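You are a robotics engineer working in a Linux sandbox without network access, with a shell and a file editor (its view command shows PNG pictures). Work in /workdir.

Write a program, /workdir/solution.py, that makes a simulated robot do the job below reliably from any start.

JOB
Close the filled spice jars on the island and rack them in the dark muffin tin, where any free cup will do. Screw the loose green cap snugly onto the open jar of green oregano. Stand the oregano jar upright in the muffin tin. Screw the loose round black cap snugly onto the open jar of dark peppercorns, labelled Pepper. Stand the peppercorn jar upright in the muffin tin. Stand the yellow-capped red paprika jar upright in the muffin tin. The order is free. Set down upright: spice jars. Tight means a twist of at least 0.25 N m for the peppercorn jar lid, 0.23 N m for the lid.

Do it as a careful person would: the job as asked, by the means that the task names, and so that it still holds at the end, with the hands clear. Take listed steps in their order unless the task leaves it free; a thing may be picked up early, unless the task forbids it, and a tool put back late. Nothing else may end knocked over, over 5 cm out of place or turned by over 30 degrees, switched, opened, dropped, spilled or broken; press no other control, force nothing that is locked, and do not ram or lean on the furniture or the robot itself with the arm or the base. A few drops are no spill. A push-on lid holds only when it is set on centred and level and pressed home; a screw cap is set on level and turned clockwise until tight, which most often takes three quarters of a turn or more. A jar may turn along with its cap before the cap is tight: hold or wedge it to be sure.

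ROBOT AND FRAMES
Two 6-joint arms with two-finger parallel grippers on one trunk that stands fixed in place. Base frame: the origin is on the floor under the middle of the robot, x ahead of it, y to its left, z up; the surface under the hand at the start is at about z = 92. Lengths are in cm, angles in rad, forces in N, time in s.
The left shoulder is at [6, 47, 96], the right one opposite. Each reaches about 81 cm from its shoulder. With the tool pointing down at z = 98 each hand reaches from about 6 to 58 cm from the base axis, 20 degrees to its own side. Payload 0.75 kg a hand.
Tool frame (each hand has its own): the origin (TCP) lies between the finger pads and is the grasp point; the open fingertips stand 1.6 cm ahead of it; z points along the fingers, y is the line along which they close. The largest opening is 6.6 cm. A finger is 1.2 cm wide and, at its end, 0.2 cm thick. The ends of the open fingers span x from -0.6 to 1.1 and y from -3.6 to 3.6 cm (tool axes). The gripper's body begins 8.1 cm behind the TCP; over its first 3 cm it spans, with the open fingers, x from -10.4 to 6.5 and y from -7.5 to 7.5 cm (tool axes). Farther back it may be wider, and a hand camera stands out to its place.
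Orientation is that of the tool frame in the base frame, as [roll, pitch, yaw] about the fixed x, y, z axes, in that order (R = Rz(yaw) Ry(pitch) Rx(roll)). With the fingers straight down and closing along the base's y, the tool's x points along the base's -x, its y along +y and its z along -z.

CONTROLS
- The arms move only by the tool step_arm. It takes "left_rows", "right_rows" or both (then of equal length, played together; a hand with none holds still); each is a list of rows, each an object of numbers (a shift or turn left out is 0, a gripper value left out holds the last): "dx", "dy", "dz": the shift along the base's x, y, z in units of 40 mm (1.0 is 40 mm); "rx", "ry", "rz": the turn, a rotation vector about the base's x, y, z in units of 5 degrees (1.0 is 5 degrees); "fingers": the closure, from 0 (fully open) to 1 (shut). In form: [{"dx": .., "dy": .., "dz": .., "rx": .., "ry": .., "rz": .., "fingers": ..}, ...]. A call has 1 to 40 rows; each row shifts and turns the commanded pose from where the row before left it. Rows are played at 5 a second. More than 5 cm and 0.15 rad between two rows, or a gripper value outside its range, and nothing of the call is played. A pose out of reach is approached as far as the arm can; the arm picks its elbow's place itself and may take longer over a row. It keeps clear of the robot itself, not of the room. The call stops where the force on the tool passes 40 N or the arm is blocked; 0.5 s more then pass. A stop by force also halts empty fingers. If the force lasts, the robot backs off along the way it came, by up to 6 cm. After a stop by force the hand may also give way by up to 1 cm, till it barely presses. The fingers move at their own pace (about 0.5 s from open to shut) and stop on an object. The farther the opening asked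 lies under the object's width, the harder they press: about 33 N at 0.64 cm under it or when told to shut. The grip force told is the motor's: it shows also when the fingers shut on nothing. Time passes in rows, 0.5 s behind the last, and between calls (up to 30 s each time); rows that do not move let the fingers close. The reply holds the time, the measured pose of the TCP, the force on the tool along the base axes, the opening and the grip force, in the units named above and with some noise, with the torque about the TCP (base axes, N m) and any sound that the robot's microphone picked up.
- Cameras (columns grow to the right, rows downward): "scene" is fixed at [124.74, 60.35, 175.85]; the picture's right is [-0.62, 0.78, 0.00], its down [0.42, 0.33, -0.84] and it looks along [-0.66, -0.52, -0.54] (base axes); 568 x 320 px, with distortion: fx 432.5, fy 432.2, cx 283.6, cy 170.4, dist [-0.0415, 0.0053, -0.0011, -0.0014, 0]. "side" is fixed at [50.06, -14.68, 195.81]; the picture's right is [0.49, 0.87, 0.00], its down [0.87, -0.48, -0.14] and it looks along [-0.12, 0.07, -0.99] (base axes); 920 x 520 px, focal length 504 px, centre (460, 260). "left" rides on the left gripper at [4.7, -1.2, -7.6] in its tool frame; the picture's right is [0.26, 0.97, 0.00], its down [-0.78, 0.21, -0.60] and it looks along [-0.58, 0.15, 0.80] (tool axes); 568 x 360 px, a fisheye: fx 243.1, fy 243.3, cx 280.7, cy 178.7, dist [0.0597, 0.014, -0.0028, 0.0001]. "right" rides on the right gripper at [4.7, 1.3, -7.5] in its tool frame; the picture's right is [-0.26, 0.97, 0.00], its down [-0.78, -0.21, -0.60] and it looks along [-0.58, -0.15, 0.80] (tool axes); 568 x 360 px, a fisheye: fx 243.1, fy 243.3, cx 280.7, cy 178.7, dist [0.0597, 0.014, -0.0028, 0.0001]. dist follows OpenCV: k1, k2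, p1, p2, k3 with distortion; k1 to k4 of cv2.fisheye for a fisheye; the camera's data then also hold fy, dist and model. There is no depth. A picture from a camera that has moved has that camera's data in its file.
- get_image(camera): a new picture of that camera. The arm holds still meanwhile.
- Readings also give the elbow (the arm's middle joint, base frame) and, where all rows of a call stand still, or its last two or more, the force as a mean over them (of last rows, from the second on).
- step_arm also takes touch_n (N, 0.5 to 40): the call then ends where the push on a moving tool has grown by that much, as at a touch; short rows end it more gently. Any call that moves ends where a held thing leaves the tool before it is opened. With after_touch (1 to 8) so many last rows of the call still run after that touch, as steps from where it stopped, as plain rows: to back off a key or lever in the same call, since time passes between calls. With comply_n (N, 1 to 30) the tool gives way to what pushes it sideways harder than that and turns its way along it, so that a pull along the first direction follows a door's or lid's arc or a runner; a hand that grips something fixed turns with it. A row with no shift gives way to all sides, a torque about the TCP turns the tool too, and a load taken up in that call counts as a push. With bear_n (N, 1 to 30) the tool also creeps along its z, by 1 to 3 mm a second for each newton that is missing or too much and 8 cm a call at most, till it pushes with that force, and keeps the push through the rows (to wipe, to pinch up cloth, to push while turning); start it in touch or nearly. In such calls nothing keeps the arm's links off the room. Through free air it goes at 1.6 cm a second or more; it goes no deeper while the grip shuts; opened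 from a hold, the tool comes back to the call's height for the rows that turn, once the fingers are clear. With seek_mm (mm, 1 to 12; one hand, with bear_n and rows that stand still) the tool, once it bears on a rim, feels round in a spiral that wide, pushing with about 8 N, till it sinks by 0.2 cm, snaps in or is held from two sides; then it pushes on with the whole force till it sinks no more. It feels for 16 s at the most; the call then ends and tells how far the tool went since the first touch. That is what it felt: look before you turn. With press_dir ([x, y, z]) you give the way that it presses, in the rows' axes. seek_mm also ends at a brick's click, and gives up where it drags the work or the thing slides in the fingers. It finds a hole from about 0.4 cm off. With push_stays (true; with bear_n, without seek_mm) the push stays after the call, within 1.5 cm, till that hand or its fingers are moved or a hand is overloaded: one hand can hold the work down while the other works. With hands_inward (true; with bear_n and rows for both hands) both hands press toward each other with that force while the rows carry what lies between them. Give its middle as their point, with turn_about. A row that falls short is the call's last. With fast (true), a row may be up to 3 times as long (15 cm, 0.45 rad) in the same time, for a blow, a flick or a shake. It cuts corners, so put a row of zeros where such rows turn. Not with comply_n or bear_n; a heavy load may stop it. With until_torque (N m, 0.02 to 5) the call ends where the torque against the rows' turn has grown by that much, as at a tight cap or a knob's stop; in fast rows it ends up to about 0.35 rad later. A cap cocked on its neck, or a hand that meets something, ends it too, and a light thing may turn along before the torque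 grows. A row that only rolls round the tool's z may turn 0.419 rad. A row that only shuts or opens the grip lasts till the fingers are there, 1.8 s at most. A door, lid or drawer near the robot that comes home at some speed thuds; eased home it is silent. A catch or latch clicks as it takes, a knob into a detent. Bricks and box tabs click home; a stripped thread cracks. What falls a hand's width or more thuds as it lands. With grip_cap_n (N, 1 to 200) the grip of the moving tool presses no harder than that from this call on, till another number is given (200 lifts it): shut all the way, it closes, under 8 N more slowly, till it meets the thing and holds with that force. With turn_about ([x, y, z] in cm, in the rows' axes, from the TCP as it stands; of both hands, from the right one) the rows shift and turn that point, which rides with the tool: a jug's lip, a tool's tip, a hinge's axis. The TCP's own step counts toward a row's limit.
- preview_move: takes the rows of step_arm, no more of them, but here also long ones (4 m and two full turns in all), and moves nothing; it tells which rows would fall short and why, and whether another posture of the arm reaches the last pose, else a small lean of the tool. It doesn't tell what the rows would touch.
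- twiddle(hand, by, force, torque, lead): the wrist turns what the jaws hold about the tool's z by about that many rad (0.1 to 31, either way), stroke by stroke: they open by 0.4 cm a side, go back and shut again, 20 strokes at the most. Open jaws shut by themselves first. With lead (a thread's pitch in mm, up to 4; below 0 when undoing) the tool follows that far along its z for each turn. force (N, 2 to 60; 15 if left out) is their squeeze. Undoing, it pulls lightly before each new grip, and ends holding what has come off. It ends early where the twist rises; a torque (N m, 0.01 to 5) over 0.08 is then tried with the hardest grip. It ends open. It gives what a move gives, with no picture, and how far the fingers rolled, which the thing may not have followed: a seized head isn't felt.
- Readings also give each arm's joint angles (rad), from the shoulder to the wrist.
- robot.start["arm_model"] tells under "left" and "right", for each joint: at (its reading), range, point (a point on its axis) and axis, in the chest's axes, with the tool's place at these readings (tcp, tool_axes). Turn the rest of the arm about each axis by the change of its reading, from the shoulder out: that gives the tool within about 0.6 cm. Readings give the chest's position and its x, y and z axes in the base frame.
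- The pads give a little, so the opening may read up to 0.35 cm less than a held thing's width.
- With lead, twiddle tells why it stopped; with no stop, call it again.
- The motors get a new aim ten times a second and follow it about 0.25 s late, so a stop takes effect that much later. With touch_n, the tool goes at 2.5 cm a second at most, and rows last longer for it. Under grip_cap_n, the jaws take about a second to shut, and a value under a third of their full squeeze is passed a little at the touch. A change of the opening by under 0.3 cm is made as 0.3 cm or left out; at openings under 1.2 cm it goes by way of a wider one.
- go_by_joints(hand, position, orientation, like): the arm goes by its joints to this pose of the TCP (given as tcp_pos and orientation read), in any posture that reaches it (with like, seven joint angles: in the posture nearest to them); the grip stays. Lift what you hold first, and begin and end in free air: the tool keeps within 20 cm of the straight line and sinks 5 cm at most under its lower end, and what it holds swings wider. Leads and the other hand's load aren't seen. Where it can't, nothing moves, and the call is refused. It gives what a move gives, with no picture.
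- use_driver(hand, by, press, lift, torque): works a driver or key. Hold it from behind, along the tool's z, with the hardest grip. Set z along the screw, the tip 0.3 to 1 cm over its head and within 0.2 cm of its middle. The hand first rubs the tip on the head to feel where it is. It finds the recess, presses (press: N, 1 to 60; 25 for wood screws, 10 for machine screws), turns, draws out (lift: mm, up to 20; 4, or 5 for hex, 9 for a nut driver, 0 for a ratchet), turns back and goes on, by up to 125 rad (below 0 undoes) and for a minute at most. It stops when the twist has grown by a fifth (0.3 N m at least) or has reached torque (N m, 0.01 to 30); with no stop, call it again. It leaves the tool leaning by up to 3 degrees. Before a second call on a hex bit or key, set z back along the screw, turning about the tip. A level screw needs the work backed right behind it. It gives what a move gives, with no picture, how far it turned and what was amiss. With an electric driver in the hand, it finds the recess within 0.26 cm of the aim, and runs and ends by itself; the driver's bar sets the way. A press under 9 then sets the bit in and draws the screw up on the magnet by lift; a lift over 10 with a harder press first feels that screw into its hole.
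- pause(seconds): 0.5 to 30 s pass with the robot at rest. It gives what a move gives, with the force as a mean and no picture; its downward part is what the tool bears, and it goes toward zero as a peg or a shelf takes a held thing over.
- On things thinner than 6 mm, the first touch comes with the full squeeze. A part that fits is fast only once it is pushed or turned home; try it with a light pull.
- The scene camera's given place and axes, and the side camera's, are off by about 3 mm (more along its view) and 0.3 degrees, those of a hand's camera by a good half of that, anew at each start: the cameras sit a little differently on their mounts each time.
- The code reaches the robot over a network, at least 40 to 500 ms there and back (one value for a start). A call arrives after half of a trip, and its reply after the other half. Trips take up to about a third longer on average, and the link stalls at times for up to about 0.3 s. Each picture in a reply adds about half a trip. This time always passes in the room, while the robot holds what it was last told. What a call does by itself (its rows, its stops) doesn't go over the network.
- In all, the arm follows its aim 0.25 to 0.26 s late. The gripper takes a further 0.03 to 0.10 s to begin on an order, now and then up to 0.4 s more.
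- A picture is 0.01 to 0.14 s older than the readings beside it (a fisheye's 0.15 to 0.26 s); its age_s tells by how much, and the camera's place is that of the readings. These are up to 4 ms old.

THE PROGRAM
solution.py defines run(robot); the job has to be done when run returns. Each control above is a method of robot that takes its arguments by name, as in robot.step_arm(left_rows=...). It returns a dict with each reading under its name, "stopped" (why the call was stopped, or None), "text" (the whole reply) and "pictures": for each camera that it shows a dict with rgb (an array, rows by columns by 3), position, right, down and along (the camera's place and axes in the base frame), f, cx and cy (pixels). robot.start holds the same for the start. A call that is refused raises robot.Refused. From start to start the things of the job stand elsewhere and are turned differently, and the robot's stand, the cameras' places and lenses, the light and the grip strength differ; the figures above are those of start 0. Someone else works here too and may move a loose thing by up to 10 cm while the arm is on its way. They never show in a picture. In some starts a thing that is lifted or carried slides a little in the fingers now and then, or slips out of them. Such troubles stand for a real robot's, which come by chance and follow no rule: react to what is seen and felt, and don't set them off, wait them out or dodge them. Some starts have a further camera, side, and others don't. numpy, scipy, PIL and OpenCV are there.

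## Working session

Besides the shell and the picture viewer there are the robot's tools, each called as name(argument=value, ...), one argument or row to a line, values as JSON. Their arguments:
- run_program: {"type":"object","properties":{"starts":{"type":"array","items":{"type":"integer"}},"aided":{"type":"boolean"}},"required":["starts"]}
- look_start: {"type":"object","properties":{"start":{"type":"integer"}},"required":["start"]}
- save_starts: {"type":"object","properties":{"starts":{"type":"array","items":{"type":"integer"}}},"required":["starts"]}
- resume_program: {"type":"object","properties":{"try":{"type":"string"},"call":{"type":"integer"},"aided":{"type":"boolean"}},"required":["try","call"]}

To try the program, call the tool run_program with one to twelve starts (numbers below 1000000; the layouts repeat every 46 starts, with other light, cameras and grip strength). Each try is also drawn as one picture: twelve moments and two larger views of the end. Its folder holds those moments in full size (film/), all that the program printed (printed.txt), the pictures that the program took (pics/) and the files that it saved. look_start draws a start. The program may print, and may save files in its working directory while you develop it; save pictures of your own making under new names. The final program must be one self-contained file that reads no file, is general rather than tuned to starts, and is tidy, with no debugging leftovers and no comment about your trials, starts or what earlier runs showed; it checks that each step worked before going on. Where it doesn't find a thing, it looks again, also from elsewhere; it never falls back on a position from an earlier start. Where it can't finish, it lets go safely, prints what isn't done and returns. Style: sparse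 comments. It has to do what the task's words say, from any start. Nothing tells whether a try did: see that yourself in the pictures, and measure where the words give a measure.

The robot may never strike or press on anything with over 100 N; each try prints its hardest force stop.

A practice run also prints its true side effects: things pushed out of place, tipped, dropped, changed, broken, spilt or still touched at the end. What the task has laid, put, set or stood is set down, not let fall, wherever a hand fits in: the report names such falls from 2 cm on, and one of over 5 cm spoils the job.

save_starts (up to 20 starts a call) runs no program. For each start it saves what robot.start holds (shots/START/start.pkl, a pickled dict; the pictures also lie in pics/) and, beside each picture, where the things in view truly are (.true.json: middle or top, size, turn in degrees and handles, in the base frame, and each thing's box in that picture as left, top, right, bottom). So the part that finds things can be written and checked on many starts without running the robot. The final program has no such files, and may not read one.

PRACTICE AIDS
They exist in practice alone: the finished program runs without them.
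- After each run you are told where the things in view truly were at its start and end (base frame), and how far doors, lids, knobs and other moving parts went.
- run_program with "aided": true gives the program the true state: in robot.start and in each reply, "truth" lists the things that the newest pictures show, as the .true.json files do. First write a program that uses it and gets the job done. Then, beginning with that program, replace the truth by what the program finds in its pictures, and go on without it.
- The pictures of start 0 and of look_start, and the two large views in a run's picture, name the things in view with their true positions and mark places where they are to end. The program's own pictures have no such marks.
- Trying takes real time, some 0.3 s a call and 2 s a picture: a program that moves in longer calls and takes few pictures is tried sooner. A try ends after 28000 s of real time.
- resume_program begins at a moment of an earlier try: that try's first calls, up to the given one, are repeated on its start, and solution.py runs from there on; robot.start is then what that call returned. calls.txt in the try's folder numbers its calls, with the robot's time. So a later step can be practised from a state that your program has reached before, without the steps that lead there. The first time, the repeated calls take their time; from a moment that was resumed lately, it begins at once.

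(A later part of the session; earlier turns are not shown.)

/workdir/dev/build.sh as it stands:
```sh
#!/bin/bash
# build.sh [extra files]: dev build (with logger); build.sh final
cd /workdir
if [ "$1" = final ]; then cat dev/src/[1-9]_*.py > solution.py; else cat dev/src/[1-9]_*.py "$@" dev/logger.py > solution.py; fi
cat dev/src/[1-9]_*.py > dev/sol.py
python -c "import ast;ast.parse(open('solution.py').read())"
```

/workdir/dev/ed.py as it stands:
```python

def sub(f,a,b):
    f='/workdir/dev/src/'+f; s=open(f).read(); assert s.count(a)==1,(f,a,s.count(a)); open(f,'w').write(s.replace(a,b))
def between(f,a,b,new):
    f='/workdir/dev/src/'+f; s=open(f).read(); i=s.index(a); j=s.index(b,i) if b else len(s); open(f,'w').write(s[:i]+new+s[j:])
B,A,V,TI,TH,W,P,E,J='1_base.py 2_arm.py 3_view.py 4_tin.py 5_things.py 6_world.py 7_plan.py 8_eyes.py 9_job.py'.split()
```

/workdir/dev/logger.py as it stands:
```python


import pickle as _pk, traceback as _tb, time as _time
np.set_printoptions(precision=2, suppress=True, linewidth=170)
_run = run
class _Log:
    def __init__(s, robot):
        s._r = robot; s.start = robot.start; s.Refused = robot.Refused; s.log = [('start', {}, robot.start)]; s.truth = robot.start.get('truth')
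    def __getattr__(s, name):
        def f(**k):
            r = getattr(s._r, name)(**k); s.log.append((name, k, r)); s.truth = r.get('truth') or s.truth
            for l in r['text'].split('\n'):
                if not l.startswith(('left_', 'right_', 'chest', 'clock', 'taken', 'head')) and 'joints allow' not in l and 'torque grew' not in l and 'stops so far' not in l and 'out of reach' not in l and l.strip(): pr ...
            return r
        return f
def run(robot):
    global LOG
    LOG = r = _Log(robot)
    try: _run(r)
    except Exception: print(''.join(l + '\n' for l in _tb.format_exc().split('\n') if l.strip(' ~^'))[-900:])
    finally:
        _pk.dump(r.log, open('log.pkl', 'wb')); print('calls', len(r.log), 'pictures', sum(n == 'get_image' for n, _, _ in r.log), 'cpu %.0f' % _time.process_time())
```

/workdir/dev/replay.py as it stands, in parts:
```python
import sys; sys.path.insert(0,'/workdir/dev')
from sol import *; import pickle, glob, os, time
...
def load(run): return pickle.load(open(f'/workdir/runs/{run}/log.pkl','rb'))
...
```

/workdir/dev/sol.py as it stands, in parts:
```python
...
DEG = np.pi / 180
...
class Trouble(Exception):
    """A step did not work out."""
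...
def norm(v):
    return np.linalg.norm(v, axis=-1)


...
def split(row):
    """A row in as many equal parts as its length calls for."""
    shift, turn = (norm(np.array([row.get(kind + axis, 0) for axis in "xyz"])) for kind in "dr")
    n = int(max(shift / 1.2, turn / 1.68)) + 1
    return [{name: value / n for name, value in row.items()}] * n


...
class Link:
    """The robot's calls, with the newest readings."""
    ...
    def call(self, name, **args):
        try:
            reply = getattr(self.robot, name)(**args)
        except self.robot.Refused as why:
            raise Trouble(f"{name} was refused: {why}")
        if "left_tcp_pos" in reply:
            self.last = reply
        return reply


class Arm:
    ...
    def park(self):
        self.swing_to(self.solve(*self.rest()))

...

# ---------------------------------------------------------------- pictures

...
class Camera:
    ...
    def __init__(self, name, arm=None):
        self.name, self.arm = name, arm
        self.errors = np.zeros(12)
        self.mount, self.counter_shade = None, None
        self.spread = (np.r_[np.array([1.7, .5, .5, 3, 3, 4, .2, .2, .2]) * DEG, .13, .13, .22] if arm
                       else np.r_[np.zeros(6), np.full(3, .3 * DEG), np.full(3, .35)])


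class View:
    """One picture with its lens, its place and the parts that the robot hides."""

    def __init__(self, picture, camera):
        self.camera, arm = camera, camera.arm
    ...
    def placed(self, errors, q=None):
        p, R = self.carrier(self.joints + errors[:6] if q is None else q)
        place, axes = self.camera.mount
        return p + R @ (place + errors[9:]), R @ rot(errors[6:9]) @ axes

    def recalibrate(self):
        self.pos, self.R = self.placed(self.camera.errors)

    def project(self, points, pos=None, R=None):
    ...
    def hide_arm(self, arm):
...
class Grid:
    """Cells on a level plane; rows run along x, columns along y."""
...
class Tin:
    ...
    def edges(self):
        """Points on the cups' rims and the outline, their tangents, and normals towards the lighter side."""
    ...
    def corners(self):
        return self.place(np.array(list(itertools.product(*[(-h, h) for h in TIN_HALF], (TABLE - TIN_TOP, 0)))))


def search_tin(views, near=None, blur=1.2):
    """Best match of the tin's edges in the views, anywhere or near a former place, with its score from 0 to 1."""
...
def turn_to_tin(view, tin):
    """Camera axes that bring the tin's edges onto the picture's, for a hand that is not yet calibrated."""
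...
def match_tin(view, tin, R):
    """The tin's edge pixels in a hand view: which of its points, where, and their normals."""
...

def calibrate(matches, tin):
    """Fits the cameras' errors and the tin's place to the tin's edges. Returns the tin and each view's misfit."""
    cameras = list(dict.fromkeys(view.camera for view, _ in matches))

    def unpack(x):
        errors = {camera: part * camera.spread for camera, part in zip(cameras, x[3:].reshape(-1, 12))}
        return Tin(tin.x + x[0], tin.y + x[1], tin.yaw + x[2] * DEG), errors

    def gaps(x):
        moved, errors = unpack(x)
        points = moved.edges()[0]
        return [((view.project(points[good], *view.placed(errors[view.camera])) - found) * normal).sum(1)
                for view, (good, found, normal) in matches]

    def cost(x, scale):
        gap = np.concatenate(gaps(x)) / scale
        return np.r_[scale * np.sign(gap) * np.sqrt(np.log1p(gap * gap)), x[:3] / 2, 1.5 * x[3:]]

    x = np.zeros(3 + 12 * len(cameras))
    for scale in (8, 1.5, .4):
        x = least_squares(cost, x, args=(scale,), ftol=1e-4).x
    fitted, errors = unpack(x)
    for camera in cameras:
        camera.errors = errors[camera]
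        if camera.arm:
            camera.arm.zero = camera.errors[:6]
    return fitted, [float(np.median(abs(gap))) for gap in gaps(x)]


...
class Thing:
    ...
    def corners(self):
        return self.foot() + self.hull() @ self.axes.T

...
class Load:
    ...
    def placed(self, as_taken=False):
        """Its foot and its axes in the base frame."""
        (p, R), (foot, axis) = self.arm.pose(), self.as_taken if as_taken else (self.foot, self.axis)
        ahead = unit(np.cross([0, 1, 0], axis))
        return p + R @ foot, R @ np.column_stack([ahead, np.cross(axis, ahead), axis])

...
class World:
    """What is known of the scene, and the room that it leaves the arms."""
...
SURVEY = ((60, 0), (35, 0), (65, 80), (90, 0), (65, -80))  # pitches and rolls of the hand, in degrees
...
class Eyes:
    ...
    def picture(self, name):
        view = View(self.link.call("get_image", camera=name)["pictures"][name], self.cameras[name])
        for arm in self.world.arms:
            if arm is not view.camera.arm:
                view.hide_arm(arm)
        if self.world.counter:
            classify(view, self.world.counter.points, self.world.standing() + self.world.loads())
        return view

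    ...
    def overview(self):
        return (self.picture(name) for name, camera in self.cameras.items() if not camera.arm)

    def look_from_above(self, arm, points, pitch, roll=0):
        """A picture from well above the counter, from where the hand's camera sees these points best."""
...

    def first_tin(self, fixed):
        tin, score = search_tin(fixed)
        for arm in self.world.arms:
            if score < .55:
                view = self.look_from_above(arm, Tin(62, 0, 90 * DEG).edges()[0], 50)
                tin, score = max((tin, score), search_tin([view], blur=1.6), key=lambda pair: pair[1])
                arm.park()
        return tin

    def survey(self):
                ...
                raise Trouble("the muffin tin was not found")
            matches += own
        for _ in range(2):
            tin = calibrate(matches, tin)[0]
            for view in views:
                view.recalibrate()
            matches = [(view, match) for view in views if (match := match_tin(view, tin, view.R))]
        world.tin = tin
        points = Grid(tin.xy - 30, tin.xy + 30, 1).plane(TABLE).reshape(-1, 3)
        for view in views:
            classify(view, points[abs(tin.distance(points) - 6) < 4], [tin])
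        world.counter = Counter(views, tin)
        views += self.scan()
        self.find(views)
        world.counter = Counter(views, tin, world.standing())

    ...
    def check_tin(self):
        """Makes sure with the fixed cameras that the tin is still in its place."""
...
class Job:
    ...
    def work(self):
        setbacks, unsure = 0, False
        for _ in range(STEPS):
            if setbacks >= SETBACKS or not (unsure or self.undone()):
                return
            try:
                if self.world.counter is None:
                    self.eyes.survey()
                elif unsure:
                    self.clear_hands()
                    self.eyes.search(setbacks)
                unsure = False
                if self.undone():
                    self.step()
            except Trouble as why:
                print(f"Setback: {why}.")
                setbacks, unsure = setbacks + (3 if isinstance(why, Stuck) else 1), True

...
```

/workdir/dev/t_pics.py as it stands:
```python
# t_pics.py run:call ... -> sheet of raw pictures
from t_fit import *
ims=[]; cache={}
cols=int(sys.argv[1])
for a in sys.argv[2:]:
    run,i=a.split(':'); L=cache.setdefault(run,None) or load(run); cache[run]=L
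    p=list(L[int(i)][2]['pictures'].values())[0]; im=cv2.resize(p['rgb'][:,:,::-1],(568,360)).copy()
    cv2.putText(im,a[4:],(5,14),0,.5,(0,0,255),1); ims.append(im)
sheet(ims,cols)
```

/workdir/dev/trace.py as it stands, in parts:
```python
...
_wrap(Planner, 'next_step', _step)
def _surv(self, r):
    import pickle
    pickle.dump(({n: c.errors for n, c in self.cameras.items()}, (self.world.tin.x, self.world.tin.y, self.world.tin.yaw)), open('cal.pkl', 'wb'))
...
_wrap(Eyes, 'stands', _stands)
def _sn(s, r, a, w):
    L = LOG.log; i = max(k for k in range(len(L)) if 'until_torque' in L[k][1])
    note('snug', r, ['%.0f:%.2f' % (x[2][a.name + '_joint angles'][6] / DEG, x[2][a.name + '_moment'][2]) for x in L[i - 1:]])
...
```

```bash
cd /workdir/dev; python - <<'EOF'
import sys; sys.path.insert(0,'/workdir/dev')
from ed import *
between(E,'    def first_tin(self, fixed):','        points = Grid(tin.xy - 30','''    def first_tin(self, fixed, attempt):
        """The tin as the fixed cameras have it. If they are unsure, and at every other attempt, the hands look for it."""
        tin, score = (None, -1) if attempt % 2 else search_tin(fixed)
        for arm in self.world.arms:
            if score < .55:
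                view = self.look_from_above(arm, Tin(62, 0, 90 * DEG).edges()[0], 50 + 10 * (attempt % 3))
                tin, score = max((tin, score), search_tin([view], blur=1.6), key=lambda pair: pair[1])
                arm.park()
        return tin

    def calibrate_all(self, attempt):
        """Finds the tin and calibrates all cameras and both arms on it. Returns the views taken."""
        arms = self.world.arms
        for camera in self.cameras.values():
            camera.correct(np.zeros(12))
        for arm in arms:
            arm.park()
        views = list(self.overview())
        tin = self.first_tin(views, attempt)
        matches = [(view, match) for view in views if (match := match_tin(view, tin, view.R))]
        for arm in arms:
            own = []
            for pitch, roll in np.roll(SURVEY, -attempt, 0):
                views.append(self.look_from_above(arm, tin.edges()[0], pitch, roll))
                match = match_tin(views[-1], tin, turn_to_tin(views[-1], tin))
                if match:
                    own.append((views[-1], match))
                    calibrate(own, tin)
            arm.park()
            matches += own
        for _ in range(2):
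            if min(sum(view.camera.arm is arm for view, _ in matches) for arm in arms) < 3:
                raise Trouble("the cameras do not agree on the muffin tin")
            tin = calibrate(matches, tin)
            for view in views:
                view.recalibrate()
            matches = [(view, match) for view in views if (match := match_tin(view, tin, view.R))]
        self.world.tin = tin
        self.check_tin()
        return views

    def survey(self, attempt):
        """Calibrates, maps the counter and finds the things on it."""
        world, views = self.world, self.calibrate_all(attempt)
        tin = world.tin
''')
sub(V,'''                       else np.r_[np.zeros(6), np.full(3, .3 * DEG), np.full(3, .35)])
''','''                       else np.r_[np.zeros(6), np.full(3, .3 * DEG), np.full(3, .35)])

    def correct(self, errors):
        self.errors = errors
        if self.arm:
            self.arm.zero = errors[:6]
''')
between(TI,'def calibrate(matches, tin):',None,'''def calibrate(matches, tin):
    """Fits the cameras' errors and the tin's place to the tin's edges. Returns the tin."""
    cameras = list(dict.fromkeys(view.camera for view, _ in matches))

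    def unpack(x):
        errors = {camera: part * camera.spread for camera, part in zip(cameras, x[3:].reshape(-1, 12))}
        return Tin(tin.x + x[0], tin.y + x[1], tin.yaw + x[2] * DEG), errors

    def cost(x, scale):
        moved, errors = unpack(x)
        points = moved.edges()[0]
        gap = np.concatenate([((view.project(points[good], *view.placed(errors[view.camera])) - found) * normal).sum(1)
                              for view, (good, found, normal) in matches]) / scale
        return np.r_[scale * np.sign(gap) * np.sqrt(np.log1p(gap * gap)), x[:3] / 2, 1.5 * x[3:]]

    x = np.zeros(3 + 12 * len(cameras))
    for scale in (8, 1.5, .4):
        x = least_squares(cost, x, args=(scale,), ftol=1e-4).x
    fitted, errors = unpack(x)
    for camera in cameras:
        camera.correct(errors[camera])
    return fitted


''')
sub(J,"self.eyes.survey()","self.eyes.survey(setbacks)")
EOF
sed -i 's/^def _surv(self, r):/def _surv(self, r, *a):/' trace.py; sed -i 's/def _sn(s, r, a, w):/def _sn(s, r, a, w):/; s/note(.snug., r, /note("snug", "%.2f" % r, /' trace.py; grep -n "_sn\b" -A2 trace.py | head; cat src/[1-9]_*.py > sol.py
cat > t_surv2.py <<'EOF'
# replays calibrate_all on logged survey pictures
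from replay import *
import sol
def replay(run,noside=False):
    L=load(run)
    class R_: start=L[0][2]
    link=Link(R_); arms=[Arm(link,n) for n in ('left','right')]; W=World(arms); E=Eyes(link,W)
    if noside: E.cameras.pop('side')
    idx={}
    for i,(n,k,r) in enumerate(L[:52]):
        if n=='get_image': idx.setdefault(k['camera'],[]).append(i)
    first=min(idx['left']); extra=min(idx['right'])<idx['left'][2]
    if extra: idx['left'].pop(0); idx['right'].pop(0)
    def picture(name):
        i=idx[name].pop(0) if name in('left','right') else idx[name][0]
        link.last=next(L[j][2] for j in range(i,-1,-1) if 'left_tcp_pos' in L[j][2])
        v=View(L[i][2]['pictures'][name],E.cameras[name]); [v.hide_arm(a) for a in arms if a is not v.camera.arm]; return v
    E.picture=picture; E.look_from_above=lambda arm,*a: picture(arm.name)
    for a in arms: a.park=lambda:None
    E.first_tin=lambda fixed,attempt: search_tin(fixed)[0]
    try: views=E.calibrate_all(0)
    except Trouble as why: return str(why),None
    m=[bool(match_tin(v,W.tin,v.R)) for v in views]
    return ''.join('x.'[b] for b in m),W.tin
seen=set()
for f in sorted(glob.glob('/workdir/runs/%s/cal.pkl'%sys.argv[1]),reverse=True):
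    run=f.split('/')[-2]; s=run.split('start')[-1]
    if s in seen or run<'024' or run[:3] in('030',): continue
    seen.add(s); old=Tin(*pickle.load(open(f,'rb'))[1])
    try: r,t=replay(run)
    except Exception as e: print(run,'exc',repr(e)[:60]); continue
    d=t and norm(t.corners()-old.corners()).max()
    if t is None or d>.3 or 'x' in r: print(run,r,t and t.xy,d and round(d,2),flush=True)
print(len(seen))
EOF
ulimit -v 2500000; timeout 570 python t_surv2.py '*'
```

```text
69:def _sn(s, r, a, w):
70-    L = LOG.log; i = max(k for k in range(len(L)) if 'until_torque' in L[k][1])
71-    note("snug", "%.2f" % r, ['%.0f:%.2f' % (x[2][a.name + '_joint angles'][6] / DEG, x[2][a.name + '_moment'][2]) for x in L[i - 1:]])
72:_wrap(Job, 'snug', _sn)
73-_wrap(Eyes, 'spot', lambda s, r, v, t: t.fallen is None and note('spot', t.name[:3], '%.2f' % r[0], r[1]))
74-_wrap(Eyes, 'place', lambda s, r, v, t: note('place', t.name[:3], '%.2f' % r, t.xy, t.fallen and round(t.fallen / DEG)))
033_start206 ............ [67.35 16.58] 7.81
032_start7 exc KeyError('side')
032_start44 exc KeyError('side')
032_start36 exc KeyError('side')
032_start25 exc KeyError('side')
032_start14 exc KeyError('side')
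032_start1 exc KeyError('side')
025_start9 ............ [61.88 -6.17] 0.32
025_start11 ............ [62.65  1.91] 0.38
58
```

```bash
cd /workdir/dev; ./build.sh dev/trace.py; rm -rf src_v7; cp -r src src_v7
```

```text
(no output)
```

run_program(
  starts=[201,206,210,212,213,214,215,216,217,218,219,220],
  aided=false,
)

```text
start 201: the program ran to its end; ended at 799 s after 461 calls; force stops 0; side effects: none; picture: runs/037_start201/film.png
truly, at the start (base frame, cm): spice jar middle [48.3, 31.1, 97.0], turned 156.0 degrees; muffin tin middle [69.0, 16.2, 93.6], turned 90.0 degrees; peppercorn jar middle [38.3, 13.4, 98.1], turned 95.0 degrees; spice jar middle [46.7, -16.6, 97.0], turned -124.0 degrees; lid middle [39.8, 21.0, 92.9], turned -90.0 degrees; peppercorn jar lid middle [39.8, 7.0, 93.1], turned -90.0 degrees; grill dial middle [60.7, -41.3, 97.3], turned to 0.0 degrees (shut 0.0, open 230.0); lid middle [46.7, -16.6, 101.4], turned -124.0 degrees; left island drawer middle [46.4, 31.0, 77.6], slid to 0.0 (shut 0.0, open 37.0)
truly, at the end (base frame, cm): spice jar middle [60.7, 28.3, 97.4], turned 9.0 degrees; muffin tin middle [68.9, 16.3, 93.6], turned 90.0 degrees; peppercorn jar middle [60.6, 20.2, 98.5], turned -3.0 degrees; spice jar middle [60.6, 12.4, 97.4], turned -99.0 degrees; grill dial middle [60.7, -41.3, 97.3], turned to 0.0 degrees (shut 0.0, open 230.0)
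truly, parts that move: grill dial turns from 0 (shut) to 230 (open) degrees: 0 at the start, 0 to 0 on the way, 0 at the end; left island drawer slides from 0 (shut) to 370 (open) mm: 0 at the start, 0 to 0 on the way, 0 at the end; middle island drawer slides from 0 (shut) to 370 (open) mm: 0 at the start, 0 to 0 on the way, 0 at the end
#51 papL26=5 #121 blaR54>34,6 #144 Clpep S #172 Tlpep replan #176 Tlpep #220 pepL60=8 #278 Clore S #306 oreL60>42,20 #341 Tlore #399 oreL60=11 All three jars are closed and racked.
calls 462 pictures 145 cpu 33

start 206: the program ran to its end; ended at 1082 s after 643 calls; force stops 0; side effects: none; picture: runs/037_start206/film.png
truly, at the start (base frame, cm): spice jar middle [41.6, 18.9, 97.0], turned 73.0 degrees; muffin tin middle [67.4, 15.3, 93.6], turned -87.0 degrees; peppercorn jar middle [47.4, -1.8, 98.1], turned 172.0 degrees; spice jar middle [43.6, -15.1, 97.0], turned -83.0 degrees; lid middle [40.5, 11.0, 92.9], turned -90.0 degrees; peppercorn jar lid middle [40.5, -3.0, 93.1], turned -90.0 degrees; grill dial middle [60.7, -51.3, 97.3], turned to 0.0 degrees (shut 0.0, open 230.0); lid middle [43.6, -15.1, 101.4], turned -83.0 degrees; left island drawer middle [46.4, 21.0, 77.6], slid to 0.0 (shut 0.0, open 37.0); middle island drawer middle [46.4, -33.0, 77.6], slid to 0.0 (shut 0.0, open 37.0)
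truly, at the end (base frame, cm): spice jar middle [41.4, 18.7, 97.0], turned -24.0 degrees; muffin tin middle [67.4, 15.3, 93.6], turned -87.0 degrees; peppercorn jar middle [47.4, -1.8, 98.1], turned 172.0 degrees; spice jar middle [58.3, 26.7, 97.4], turned -31.0 degrees; grill dial middle [60.7, -51.3, 97.3], turned to 0.0 degrees (shut 0.0, open 230.0); lid middle [41.4, 18.7, 101.6], turned 135.0 degrees; lid middle [58.3, 26.7, 101.8], turned -31.0 degrees
truly, parts that move: grill dial turns from 0 (shut) to 230 (open) degrees: 0 at the start, 0 to 0 on the way, 0 at the end; left island drawer slides from 0 (shut) to 370 (open) mm: 0 at the start, 0 to 0 on the way, 0 at the end; middle island drawer slides from 0 (shut) to 370 (open) mm: 0 at the start, 0 to 0 on the way, 0 at the end
#51 papR60>36,-10 #81 papL48=11 #144 Clore S #176 Tlore !#185 Setback: the oregano jar is not where it was.
#211 Tlore !#220 Setback: the oregano jar is not where it was.
#240 Tlore !#249 Setback: the oregano jar is not where it was.
#275 Tlore !#284 Setback: the oregano jar is not where it was.
#304 Tlore !#313 Setback: the oregano jar is not where it was.
#339 Tlore !#349 Setback: the oregano jar is not where it was.
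#369 Tlore !#379 Setback: the oregano jar is not where it was.
#405 Tlore !#414 Setback: the oregano jar is not where it was.
#435 Tlore !#444 Setback: the oregano jar is not where it was.
#471 Tlore !#480 Setback: the oregano jar is not where it was.
#500 Tlore !#509 Setback: the oregano jar is not where it was.
#535 Tlore !#544 Setback: the oregano jar is not where it was.
#564 Tlore !#573 Setback: the oregano jar is not where it was.
#599 Tlore !#609 Setback: the oregano jar is not where it was.
#629 Tlore !#639 Setback: the oregano jar is not where it was.
Not done: the green cap is not tight on the oregano jar; the black cap is not tight on the peppercorn jar; the oregano jar is not seen standing in the tin; the peppercorn jar is not seen standing in the tin.
calls 644 pictures 204 cpu 55

start 210: the program ran to its end; ended at 637 s after 473 calls; force stops 0; side effects: none; picture: runs/037_start210/film.png
truly, at the start (base frame, cm): spice jar middle [39.5, 24.0, 97.0], turned -58.0 degrees; muffin tin middle [67.2, 13.6, 93.6], turned -96.0 degrees; peppercorn jar middle [41.4, -1.6, 98.1], turned 92.0 degrees; spice jar middle [33.6, -5.4, 97.0], turned -101.0 degrees; lid middle [35.0, 14.5, 92.9], turned -90.0 degrees; lid middle [33.6, -5.4, 101.4], turned -101.0 degrees; peppercorn jar lid middle [35.0, 0.5, 93.1], turned -90.0 degrees; grill dial middle [60.7, -51.3, 97.3], turned to 0.0 degrees (shut 0.0, open 230.0); left island drawer middle [46.4, 21.0, 77.6], slid to 0.0 (shut 0.0, open 37.0); middle island drawer middle [46.4, -33.0, 77.6], slid to 0.0 (shut 0.0, open 37.0)
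truly, at the end (base frame, cm): spice jar middle [59.3, 18.3, 97.4], turned -153.0 degrees; muffin tin middle [67.2, 13.6, 93.6], turned -96.0 degrees; peppercorn jar middle [60.1, 26.4, 98.5], turned 8.0 degrees; spice jar middle [57.6, 2.5, 97.4], turned -99.0 degrees; grill dial middle [60.7, -51.3, 97.3], turned to 0.0 degrees (shut 0.0, open 230.0)
truly, parts that move: grill dial turns from 0 (shut) to 230 (open) degrees: 0 at the start, 0 to 0 on the way, 0 at the end; left island drawer slides from 0 (shut) to 370 (open) mm: 0 at the start, 0 to 0 on the way, 0 at the end; middle island drawer slides from 0 (shut) to 370 (open) mm: 0 at the start, 0 to 0 on the way, 0 at the end
#51 papL36=2 #111 Clore S #139 oreL60>38,22 #165 Tlore #223 oreL60=8 #282 pepL60>36,10 #319 Clpep S #347 Tlpep #408 pepL60=11 All three jars are closed and racked.
calls 474 pictures 136 cpu 33

start 212: the program ran to its end; ended at 1439 s after 782 calls; force stops 0; side effects: none; picture: runs/037_start212/film.png
truly, at the start (base frame, cm): spice jar middle [37.2, 46.0, 97.0], turned -119.0 degrees; muffin tin middle [62.0, 33.0, 93.6], turned -90.0 degrees; peppercorn jar middle [44.1, 28.1, 98.1], turned 118.0 degrees; spice jar middle [33.3, 8.9, 97.0], turned -101.0 degrees; lid middle [35.0, 39.0, 92.9], turned -90.0 degrees; peppercorn jar lid middle [35.0, 25.0, 93.1], turned -90.0 degrees; lid middle [33.3, 8.9, 101.4], turned -101.0 degrees; grill dial middle [60.7, -31.3, 97.3], turned to 0.0 degrees (shut 0.0, open 230.0)
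truly, at the end (base frame, cm): spice jar middle [53.7, 36.9, 97.4], turned 115.0 degrees; muffin tin middle [62.0, 33.0, 93.6], turned -90.0 degrees; peppercorn jar middle [53.7, 21.0, 98.5], turned 30.0 degrees; spice jar middle [53.7, 45.1, 97.4], turned -54.0 degrees; lid middle [53.7, 45.1, 101.8], turned -54.0 degrees; lid middle [53.7, 36.9, 101.8], turned -26.0 degrees; right island drawer middle [46.4, -67.0, 77.6], slid to 0.0 (shut 0.0, open 37.0)
truly, parts that move: grill dial turns from 0 (shut) to 230 (open) degrees: 0 at the start, 0 to 0 on the way, 0 at the end; right island drawer slides from 0 (shut) to 370 (open) mm: 0 at the start, 0 to 0 on the way, 0 at the end; left island drawer slides from 0 (shut) to 370 (open) mm: 0 at the start, 0 to 0 on the way, 0 at the end; middle island drawer slides from 0 (shut) to 370 (open) mm: 0 at the start, 0 to 0 on the way, 0 at the end
#51 papL60=11 !#90 Setback: the muffin tin is not where it was.
#121 papL90=11 !#137 Setback: the muffin tin is not where it was.
#162 papL90=11 !#178 Setback: the muffin tin is not where it was.
#209 papL75=11 !#228 Setback: the muffin tin is not where it was.
#253 papL90=11 !#270 Setback: the muffin tin is not where it was.
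#301 papL60=11 #353 Clore S #381 oreL60>32,18 !#399 Setback: the muffin tin is not where it was.
#424 oreL60>30,18 !#443 Setback: the muffin tin is not where it was.
#474 oreL60>32,18 #515 Tlore #560 oreL90=8 #619 Clpep S #648 pepL60>38,22 #681 Tlpep #728 pepL60=2 All three jars are closed and racked.
calls 783 pictures 261 cpu 75

start 213: the program ran to its end; ended at 638 s after 437 calls; force stops 0; side effects: none; picture: runs/037_start213/film.png
truly, at the start (base frame, cm): spice jar middle [42.2, 28.6, 97.0], turned 39.0 degrees; muffin tin middle [64.6, 10.1, 93.6], turned 78.0 degrees; peppercorn jar middle [33.8, 10.5, 98.1], turned 22.0 degrees; spice jar middle [35.5, -16.3, 97.0], turned -112.0 degrees; lid middle [35.0, 17.3, 92.9], turned -90.0 degrees; peppercorn jar lid middle [35.0, 3.3, 93.1], turned -90.0 degrees; lid middle [35.5, -16.3, 101.4], turned -112.0 degrees; grill dial middle [60.7, -51.3, 97.3], turned to 0.0 degrees (shut 0.0, open 230.0); left island drawer middle [46.4, 21.0, 77.6], slid to 0.0 (shut 0.0, open 37.0); middle island drawer middle [46.4, -33.0, 77.6], slid to 0.0 (shut 0.0, open 37.0)
truly, at the end (base frame, cm): spice jar middle [54.1, 0.0, 97.4], turned -99.0 degrees; muffin tin middle [64.6, 10.1, 93.6], turned 78.0 degrees; peppercorn jar middle [58.8, 23.5, 98.5], turned -54.0 degrees; spice jar middle [55.6, 7.9, 97.4], turned -85.0 degrees; grill dial middle [60.7, -51.3, 97.3], turned to 0.0 degrees (shut 0.0, open 230.0)
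truly, parts that move: grill dial turns from 0 (shut) to 230 (open) degrees: 0 at the start, 0 to 0 on the way, 0 at the end; left island drawer slides from 0 (shut) to 370 (open) mm: 0 at the start, 0 to 0 on the way, 0 at the end; middle island drawer slides from 0 (shut) to 370 (open) mm: 0 at the start, 0 to 0 on the way, 0 at the end
#51 papL36=5 #118 Clpep S #147 Tlpep #195 pepL60=11 #259 Clore S #287 oreL60>38,22 #315 Tlore #366 oreR26=2 All three jars are closed and racked.
calls 438 pictures 140 cpu 30

start 214: the program ran to its end; ended at 658 s after 429 calls; force stops 0; side effects: none; picture: runs/037_start214/film.png
truly, at the start (base frame, cm): spice jar middle [38.6, 17.1, 97.0], turned 137.0 degrees; muffin tin middle [64.6, 8.4, 93.6], turned -103.0 degrees; peppercorn jar middle [41.2, -4.1, 98.1], turned 15.0 degrees; spice jar middle [30.9, -18.5, 97.0], turned -131.0 degrees; lid middle [30.9, -18.5, 101.4], turned -131.0 degrees; peppercorn jar lid middle [35.0, -7.9, 93.1], turned -90.0 degrees; lid middle [35.0, 6.1, 92.9], turned -90.0 degrees; left island drawer middle [46.4, 21.0, 77.6], slid to 0.0 (shut 0.0, open 37.0)
truly, at the end (base frame, cm): spice jar middle [59.2, 22.0, 97.4], turned 30.0 degrees; muffin tin middle [64.6, 8.4, 93.6], turned -103.0 degrees; peppercorn jar middle [55.6, 6.3, 98.6], turned -64.0 degrees; spice jar middle [53.8, -1.6, 97.4], turned -96.0 degrees; grill dial middle [60.7, -51.3, 97.3], turned to 0.0 degrees (shut 0.0, open 230.0)
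truly, parts that move: left island drawer slides from 0 (shut) to 370 (open) mm: 0 at the start, 0 to 0 on the way, 0 at the end; grill dial turns from 0 (shut) to 230 (open) degrees: 0 at the start, 0 to 0 on the way, 0 at the end; middle island drawer slides from 0 (shut) to 370 (open) mm: 0 at the start, 0 to 0 on the way, 0 at the end
#51 papR36=2 #106 Clore S #135 Tlore #197 oreL60=11 #254 pepR60>40,-14 #294 Crpep S #322 Trpep #368 pepL36=5 All three jars are closed and racked.
calls 430 pictures 133 cpu 32

start 215: the program ran to its end; ended at 905 s after 503 calls; force stops 1, the hardest at 40 N; side effects: none; picture: runs/037_start215/film.png
truly, at the start (base frame, cm): spice jar middle [44.3, 34.9, 97.0], turned -104.0 degrees; muffin tin middle [74.0, 20.0, 93.6], turned -90.0 degrees; peppercorn jar middle [55.5, 7.7, 98.1], turned 122.0 degrees; spice jar middle [44.7, -6.8, 97.0], turned -178.0 degrees; lid middle [47.0, 26.0, 92.9], turned -90.0 degrees; peppercorn jar lid middle [47.0, 12.0, 93.1], turned -90.0 degrees; lid middle [44.7, -6.8, 101.4], turned -178.0 degrees; grill dial middle [65.7, -36.3, 97.3], turned to 0.0 degrees (shut 0.0, open 230.0); left island drawer middle [51.4, 36.0, 77.6], slid to 0.0 (shut 0.0, open 37.0)
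truly, at the end (base frame, cm): spice jar middle [65.7, 24.1, 97.4], turned 153.0 degrees; muffin tin middle [74.0, 20.0, 93.6], turned -90.0 degrees; peppercorn jar middle [65.7, 32.0, 98.5], turned 24.0 degrees; spice jar middle [65.7, 15.8, 97.4], turned -151.0 degrees
truly, parts that move: grill dial turns from 0 (shut) to 230 (open) degrees: 0 at the start, 0 to 0 on the way, 0 at the end; left island drawer slides from 0 (shut) to 370 (open) mm: 0 at the start, 0 to 0 on the way, 0 at the end; middle island drawer slides from 0 (shut) to 370 (open) mm: 0 at the start, 0 to 0 on the way, 0 at the end
#51 papL36=5 #113 Clore S #141 oreL60>38,22 #180 Tlore #226 oreL36=8 #286 pepL48>40,14 #326 Clpep    #342 step_arm stopped in row 1 (left hand): the force on the tool passed its limit at 40 
S #364 Tlpep #407 pepL48=11 !#470 Setback: the peppercorn jar cannot be made out in its cup.
All three jars are closed and racked.
calls 504 pictures 157 cpu 36

start 216: the program ran to its end; ended at 735 s after 582 calls; force stops 0; side effects: none; picture: runs/037_start216/film.png
truly, at the start (base frame, cm): spice jar middle [55.1, 25.1, 97.0], turned 62.0 degrees; muffin tin middle [75.8, 22.4, 93.6], turned -80.0 degrees; peppercorn jar middle [41.6, 5.4, 98.1], turned -14.0 degrees; spice jar middle [48.8, -10.6, 97.0], turned 23.0 degrees; lid middle [48.8, -10.6, 101.4], turned 23.0 degrees
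truly, at the end (base frame, cm): spice jar middle [68.4, 16.9, 97.4], turned -30.0 degrees; muffin tin middle [75.9, 22.4, 93.6], turned -80.0 degrees; peppercorn jar middle [65.5, 32.7, 98.6], turned -73.0 degrees; spice jar middle [73.6, 34.2, 97.4], turned 34.0 degrees
truly, parts that move: left island drawer slides from 0 (shut) to 370 (open) mm: 0 at the start, 0 to 0 on the way, 0 at the end; middle island drawer slides from 0 (shut) to 370 (open) mm: 0 at the start, 0 to 0 on the way, 0 at the end; grill dial turns from 0 (shut) to 230 (open) degrees: 0 at the start, 0 to 0 on the way, 0 at the end
#51 papR60>44,-6 #82 papL48>56,6 #122 papL36=10 #202 pepL60>42,20 #235 Clpep S #265 Tlpep #316 pepL60=11 #374 oreL60>42,20 #417 Clore S #445 Tlore #491 oreL36=5 ~2.4 #522 oreL36=5 All three jars are closed and racked.
calls 583 pictures 174 cpu 40

start 217: the program ran to its end; ended at 676 s after 481 calls; force stops 0; side effects: none; picture: runs/037_start217/film.png
truly, at the start (base frame, cm): spice jar middle [43.8, 29.6, 97.0], turned -116.0 degrees; muffin tin middle [68.9, 14.7, 93.6], turned -99.0 degrees; peppercorn jar middle [46.8, -4.8, 98.1], turned -19.0 degrees; spice jar middle [36.9, -11.6, 97.0], turned -143.0 degrees; lid middle [40.0, 17.8, 92.9], turned -90.0 degrees; peppercorn jar lid middle [40.0, 3.8, 93.1], turned -90.0 degrees; lid middle [36.9, -11.6, 101.4], turned -143.0 degrees; grill dial middle [65.7, -36.3, 97.3], turned to 0.0 degrees (shut 0.0, open 230.0); left island drawer middle [51.4, 36.0, 77.6], slid to 0.0 (shut 0.0, open 37.0)
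truly, at the end (base frame, cm): spice jar middle [62.6, 27.8, 97.4], turned 159.0 degrees; muffin tin middle [68.8, 14.7, 93.6], turned -99.0 degrees; peppercorn jar middle [58.7, 4.2, 98.5], turned -142.0 degrees; spice jar middle [59.8, 12.0, 97.4], turned -114.0 degrees
truly, parts that move: grill dial turns from 0 (shut) to 230 (open) degrees: 0 at the start, 0 to 0 on the way, 0 at the end; left island drawer slides from 0 (shut) to 370 (open) mm: 0 at the start, 0 to 0 on the way, 0 at the end; middle island drawer slides from 0 (shut) to 370 (open) mm: 0 at the start, 0 to 0 on the way, 0 at the end
#51 papL36=5 #121 Clore S #150 oreL60>38,22 #183 Tlore #237 oreL60=11 #295 pepL48>36,10 #342 Clpep S #372 Tlpep #418 pepR26=2 All three jars are closed and racked.
calls 482 pictures 151 cpu 45

start 218: the program ran to its end; ended at 770 s after 542 calls; force stops 0; side effects: none; picture: runs/037_start218/film.png
truly, at the start (base frame, cm): spice jar middle [51.2, 26.9, 97.0], turned 16.0 degrees; muffin tin middle [71.9, 17.5, 93.6], turned 100.0 degrees; peppercorn jar middle [48.5, 5.7, 98.1], turned 36.0 degrees; spice jar middle [56.0, -9.2, 97.0], turned 74.0 degrees; lid middle [40.0, 22.6, 92.9], turned -90.0 degrees; peppercorn jar lid middle [40.0, 8.6, 93.1], turned -90.0 degrees; grill dial middle [65.7, -36.3, 97.3], turned to 0.0 degrees (shut 0.0, open 230.0)
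truly, at the end (base frame, cm): spice jar middle [61.7, 27.8, 97.4], turned -65.0 degrees; muffin tin middle [71.9, 17.5, 93.6], turned 100.0 degrees; peppercorn jar middle [65.8, 4.2, 98.5], turned -37.0 degrees; spice jar middle [62.9, 20.0, 97.4], turned 128.0 degrees
truly, parts that move: grill dial turns from 0 (shut) to 230 (open) degrees: 0 at the start, 0 to 0 on the way, 0 at the end; left island drawer slides from 0 (shut) to 370 (open) mm: 0 at the start, 0 to 0 on the way, 0 at the end; middle island drawer slides from 0 (shut) to 370 (open) mm: 0 at the start, 0 to 0 on the way, 0 at the end
#51 papR60>36,2 #90 papL60=8 #153 Clore S #181 oreL60>38,22 #222 Tlore #267 oreL60=11 #325 pepL60>42,18 #358 Clpep S #387 Tlpep #440 pepL26=2 !#455 Setback: no free way for the left arm.
#487 pepL26=2 All three jars are closed and racked.
calls 543 pictures 173 cpu 44

start 219: the program ran to its end; ended at 646 s after 472 calls; force stops 0; side effects: none; picture: runs/037_start219/film.png
truly, at the start (base frame, cm): spice jar middle [43.9, 52.4, 97.0], turned -59.0 degrees; muffin tin middle [62.0, 37.2, 93.6], turned -90.0 degrees; peppercorn jar middle [30.7, 22.8, 98.1], turned -21.0 degrees; spice jar middle [42.2, 12.2, 97.0], turned -113.0 degrees; lid middle [35.0, 43.2, 92.9], turned -90.0 degrees; peppercorn jar lid middle [35.0, 29.2, 93.1], turned -90.0 degrees; lid middle [42.2, 12.2, 101.4], turned -113.0 degrees; right island drawer middle [46.4, -47.0, 77.6], slid to 0.0 (shut 0.0, open 37.0)
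truly, at the end (base frame, cm): spice jar middle [53.6, 25.2, 97.4], turned -163.0 degrees; muffin tin middle [61.9, 37.2, 93.6], turned -90.0 degrees; peppercorn jar middle [53.6, 49.2, 98.6], turned -83.0 degrees; spice jar middle [53.8, 41.2, 97.4], turned -76.0 degrees; peppercorn jar lid middle [53.6, 49.2, 104.0], turned 133.0 degrees; lid middle [53.8, 41.2, 101.8], turned -76.0 degrees; lid middle [53.6, 25.2, 101.8], turned 57.0 degrees; left island drawer middle [46.4, 61.0, 77.6], slid to 0.0 (shut 0.0, open 37.0)
truly, parts that move: right island drawer slides from 0 (shut) to 370 (open) mm: 0 at the start, 0 to 0 on the way, 0 at the end; left island drawer slides from 0 (shut) to 370 (open) mm: 0 at the start, 0 to 0 on the way, 0 at the end; middle island drawer slides from 0 (shut) to 370 (open) mm: 0 at the start, 0 to 0 on the way, 0 at the end; grill dial turns from 0 (shut) to 230 (open) degrees: 0 at the start, 0 to 0 on the way, 0 at the end
#51 papL60=8 #122 Clpep S #151 Tlpep #195 pepL75=11 ~1.6 !#258 Setback: the peppercorn jar cannot be made out in its cup.
#291 Clore S #318 oreL60>32,24 #364 Tlore #410 oreL60=2 All three jars are closed and racked.
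calls 473 pictures 158 cpu 33

start 220: the program ran to its end; ended at 727 s after 567 calls; force stops 0; side effects: none; picture: runs/037_start220/film.png
truly, at the start (base frame, cm): spice jar middle [54.0, 34.8, 97.0], turned 52.0 degrees; muffin tin middle [72.0, 15.5, 93.6], turned -90.0 degrees; peppercorn jar middle [46.4, 14.1, 98.1], turned 116.0 degrees; spice jar middle [50.8, -14.2, 97.0], turned 32.0 degrees; lid middle [45.0, 21.5, 92.9], turned -90.0 degrees; peppercorn jar lid middle [45.0, 7.5, 93.1], turned -90.0 degrees; lid middle [50.8, -14.2, 101.4], turned 32.0 degrees
truly, at the end (base frame, cm): spice jar middle [63.6, 19.6, 97.4], turned -31.0 degrees; muffin tin middle [71.8, 15.6, 93.6], turned -90.0 degrees; peppercorn jar middle [63.5, 27.7, 98.5], turned 32.0 degrees; spice jar middle [63.4, 11.8, 97.4], turned 45.0 degrees
truly, parts that move: middle island drawer slides from 0 (shut) to 370 (open) mm: 0 at the start, 0 to 0 on the way, 0 at the end; left island drawer slides from 0 (shut) to 370 (open) mm: 0 at the start, 0 to 0 on the way, 0 at the end; grill dial turns from 0 (shut) to 230 (open) degrees: 0 at the start, 0 to 0 on the way, 0 at the end
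#51 papR60>44,-10 #81 papL36=5 #155 Clore S #183 oreL36>40,-14 #273 Trore #317 oreL36=8 #388 pepL60>42,16 #420 Clpep S #453 Tlpep #504 pepL60=11 All three jars are closed and racked.
calls 568 pictures 197 cpu 46
```

```bash
cd /workdir/dev; sed -n '/^#1[4-9][0-9] /p;/^#2[0-5][0-9] /p' /workdir/runs/037_start206/details.txt | grep -v "load\|place" | cut -c1-90; grep " tin " /workdir/runs/037_start212/details.txt | tr '\n' ' '; python - <<'EOF'
from replay import *
for run in ('037_start206','037_start212'):
    cal,t=pickle.load(open(f'/workdir/runs/{run}/cal.pkl','rb')); print(t[0],t[1],np.degrees(t[2]))
    for k,v in cal.items(): print(k,np.degrees(v[:9]),v[9:])
EOF
rm -f /tmp/m1.png; python t_pics.py 3 037_start206:179 037_start206:182 037_start206:185 037_start212:89 037_start212:90 037_start212:137
```

```text
#143 stands pap True 0.67 [0.08 0.  ] None
#147 loc gre d23 shift 0.09 err None 
#150 loc gre d14 shift 0.07 err None 
#153 loc gre d12 shift 0.07 err None 
#159 grasp gre 3.8
#171 seat ore True 0 None
#179 loc ore d26 shift 0.25 err None 
#182 loc ore d17 shift 0.45 err None 
#185 loc ore d13 shift 1.31 err None 
#211 tin 8 0.6
#211 spot ore 0.66 [41.27 20.31]
#211 spot gre 0.05 None
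#211 spot pep 0.34 [47.6  -0.64]
#211 spot bla 0.70 [40.48 -1.78]
#214 loc ore d26 shift 0.87 err None 
#217 loc ore d17 shift 0.43 err None 
#220 loc ore d13 shift 1.25 err None 
#240 tin 6 0.1
#240 spot ore 0.58 [40.97 19.41]
#240 spot gre 0.05 None
#240 spot pep 0.35 [47.65 -0.72]
#240 spot bla 0.69 [40.39 -1.99]
#243 loc ore d26 shift 0.29 err None 
#246 loc ore d17 shift 0.35 err None 
#249 loc ore d13 shift 1.30 err None 
#37 tin 1 0.0 #68 tin 1 1.6 #71 tin 1 1.5 #74 tin 1 1.5 #77 tin 1 1.6 #80 tin 1 1.4 #83 tin 1 1.3 #86 tin 1 1.5 #89 tin 1 1.8 #90 tin 2 1.6 #121 tin 8 1.6 #136 tin 1 2.1 #137 tin 2 2.1 #162 tin 6 2.1 #177 tin 1 2.2 #178 tin 2 2.1 #209 tin 8 2.1 #224 tin 1 0.0 #227 tin 1 2.2 #228 tin 2 2.3 #253 tin 6 2.3 #269 tin 1 2.2 #270 tin 2 2.3 #301 tin 8 2.3 #316 tin 1 0.9 #319 tin 1 1.5 #322 tin 1 1.6 #325 tin 1 1.8 #326 tin 2 1.6 #337 tin 1 0.0 #398 tin 1 1.8 #399 tin 2 1.7 #424 tin 6 1.6 #442 tin 1 1.7 #443 tin 2 1.7 #474 tin 8 1.7 #492 tin 1 1.6 #495 tin 1 1.6 #575 tin 1 1.5 #578 tin 1 1.5 #581 tin 1 1.4 #584 tin 1 1.1 #587 tin 1 1.0 #590 tin 1 1.6 #591 tin 2 0.9 #594 tin 1 0.0 #601 tin 1 0.0 #665 tin 1 0.8 #668 tin 1 0.9 #671 tin 1 1.3 #743 tin 1 1.4 #746 tin 1 1.3 #749 tin 1 1.4 #752 tin 1 1.3 #755 tin 1 1.4 #758 tin 1 1.3 #765 tin 1 1.0 67.41915454465496 16.565084796285195 94.26230747555962
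scene [-0.    0.   -0.    0.   -0.    0.    0.26 -0.36  0.09] [0.3  0.46 0.12]
right [ 2.57  0.32  0.49 -3.04 -5.3   2.15 -0.04  0.05 -0.01] [-0.03  0.05  0.02]
left [-0.49 -0.07  0.27  4.2   0.99 -1.43 -0.05  0.18 -0.03] [ 0.23  0.08 -0.22]
side [-0.    0.   -0.   -0.    0.   -0.   -0.25  0.09  0.43] [-0.02  0.14  0.01]
61.16795994832563 33.375611389552034 90.39147218139733
scene [0. 0. 0. 0. 0. 0. 0. 0. 0.] [0. 0. 0.]
right [ 0.19 -0.7   0.26  0.71  0.82 -0.25  0.04  0.04 -0.02] [-0.09  0.06  0.08]
left [ 0.1   0.21 -0.04  0.55  2.43  4.33 -0.31 -0.09 -0.02] [-0.15  0.18  0.15]
side [-0.    0.    0.    0.    0.   -0.    0.22  0.43  0.44] [-0.36  0.22  0.14]
```

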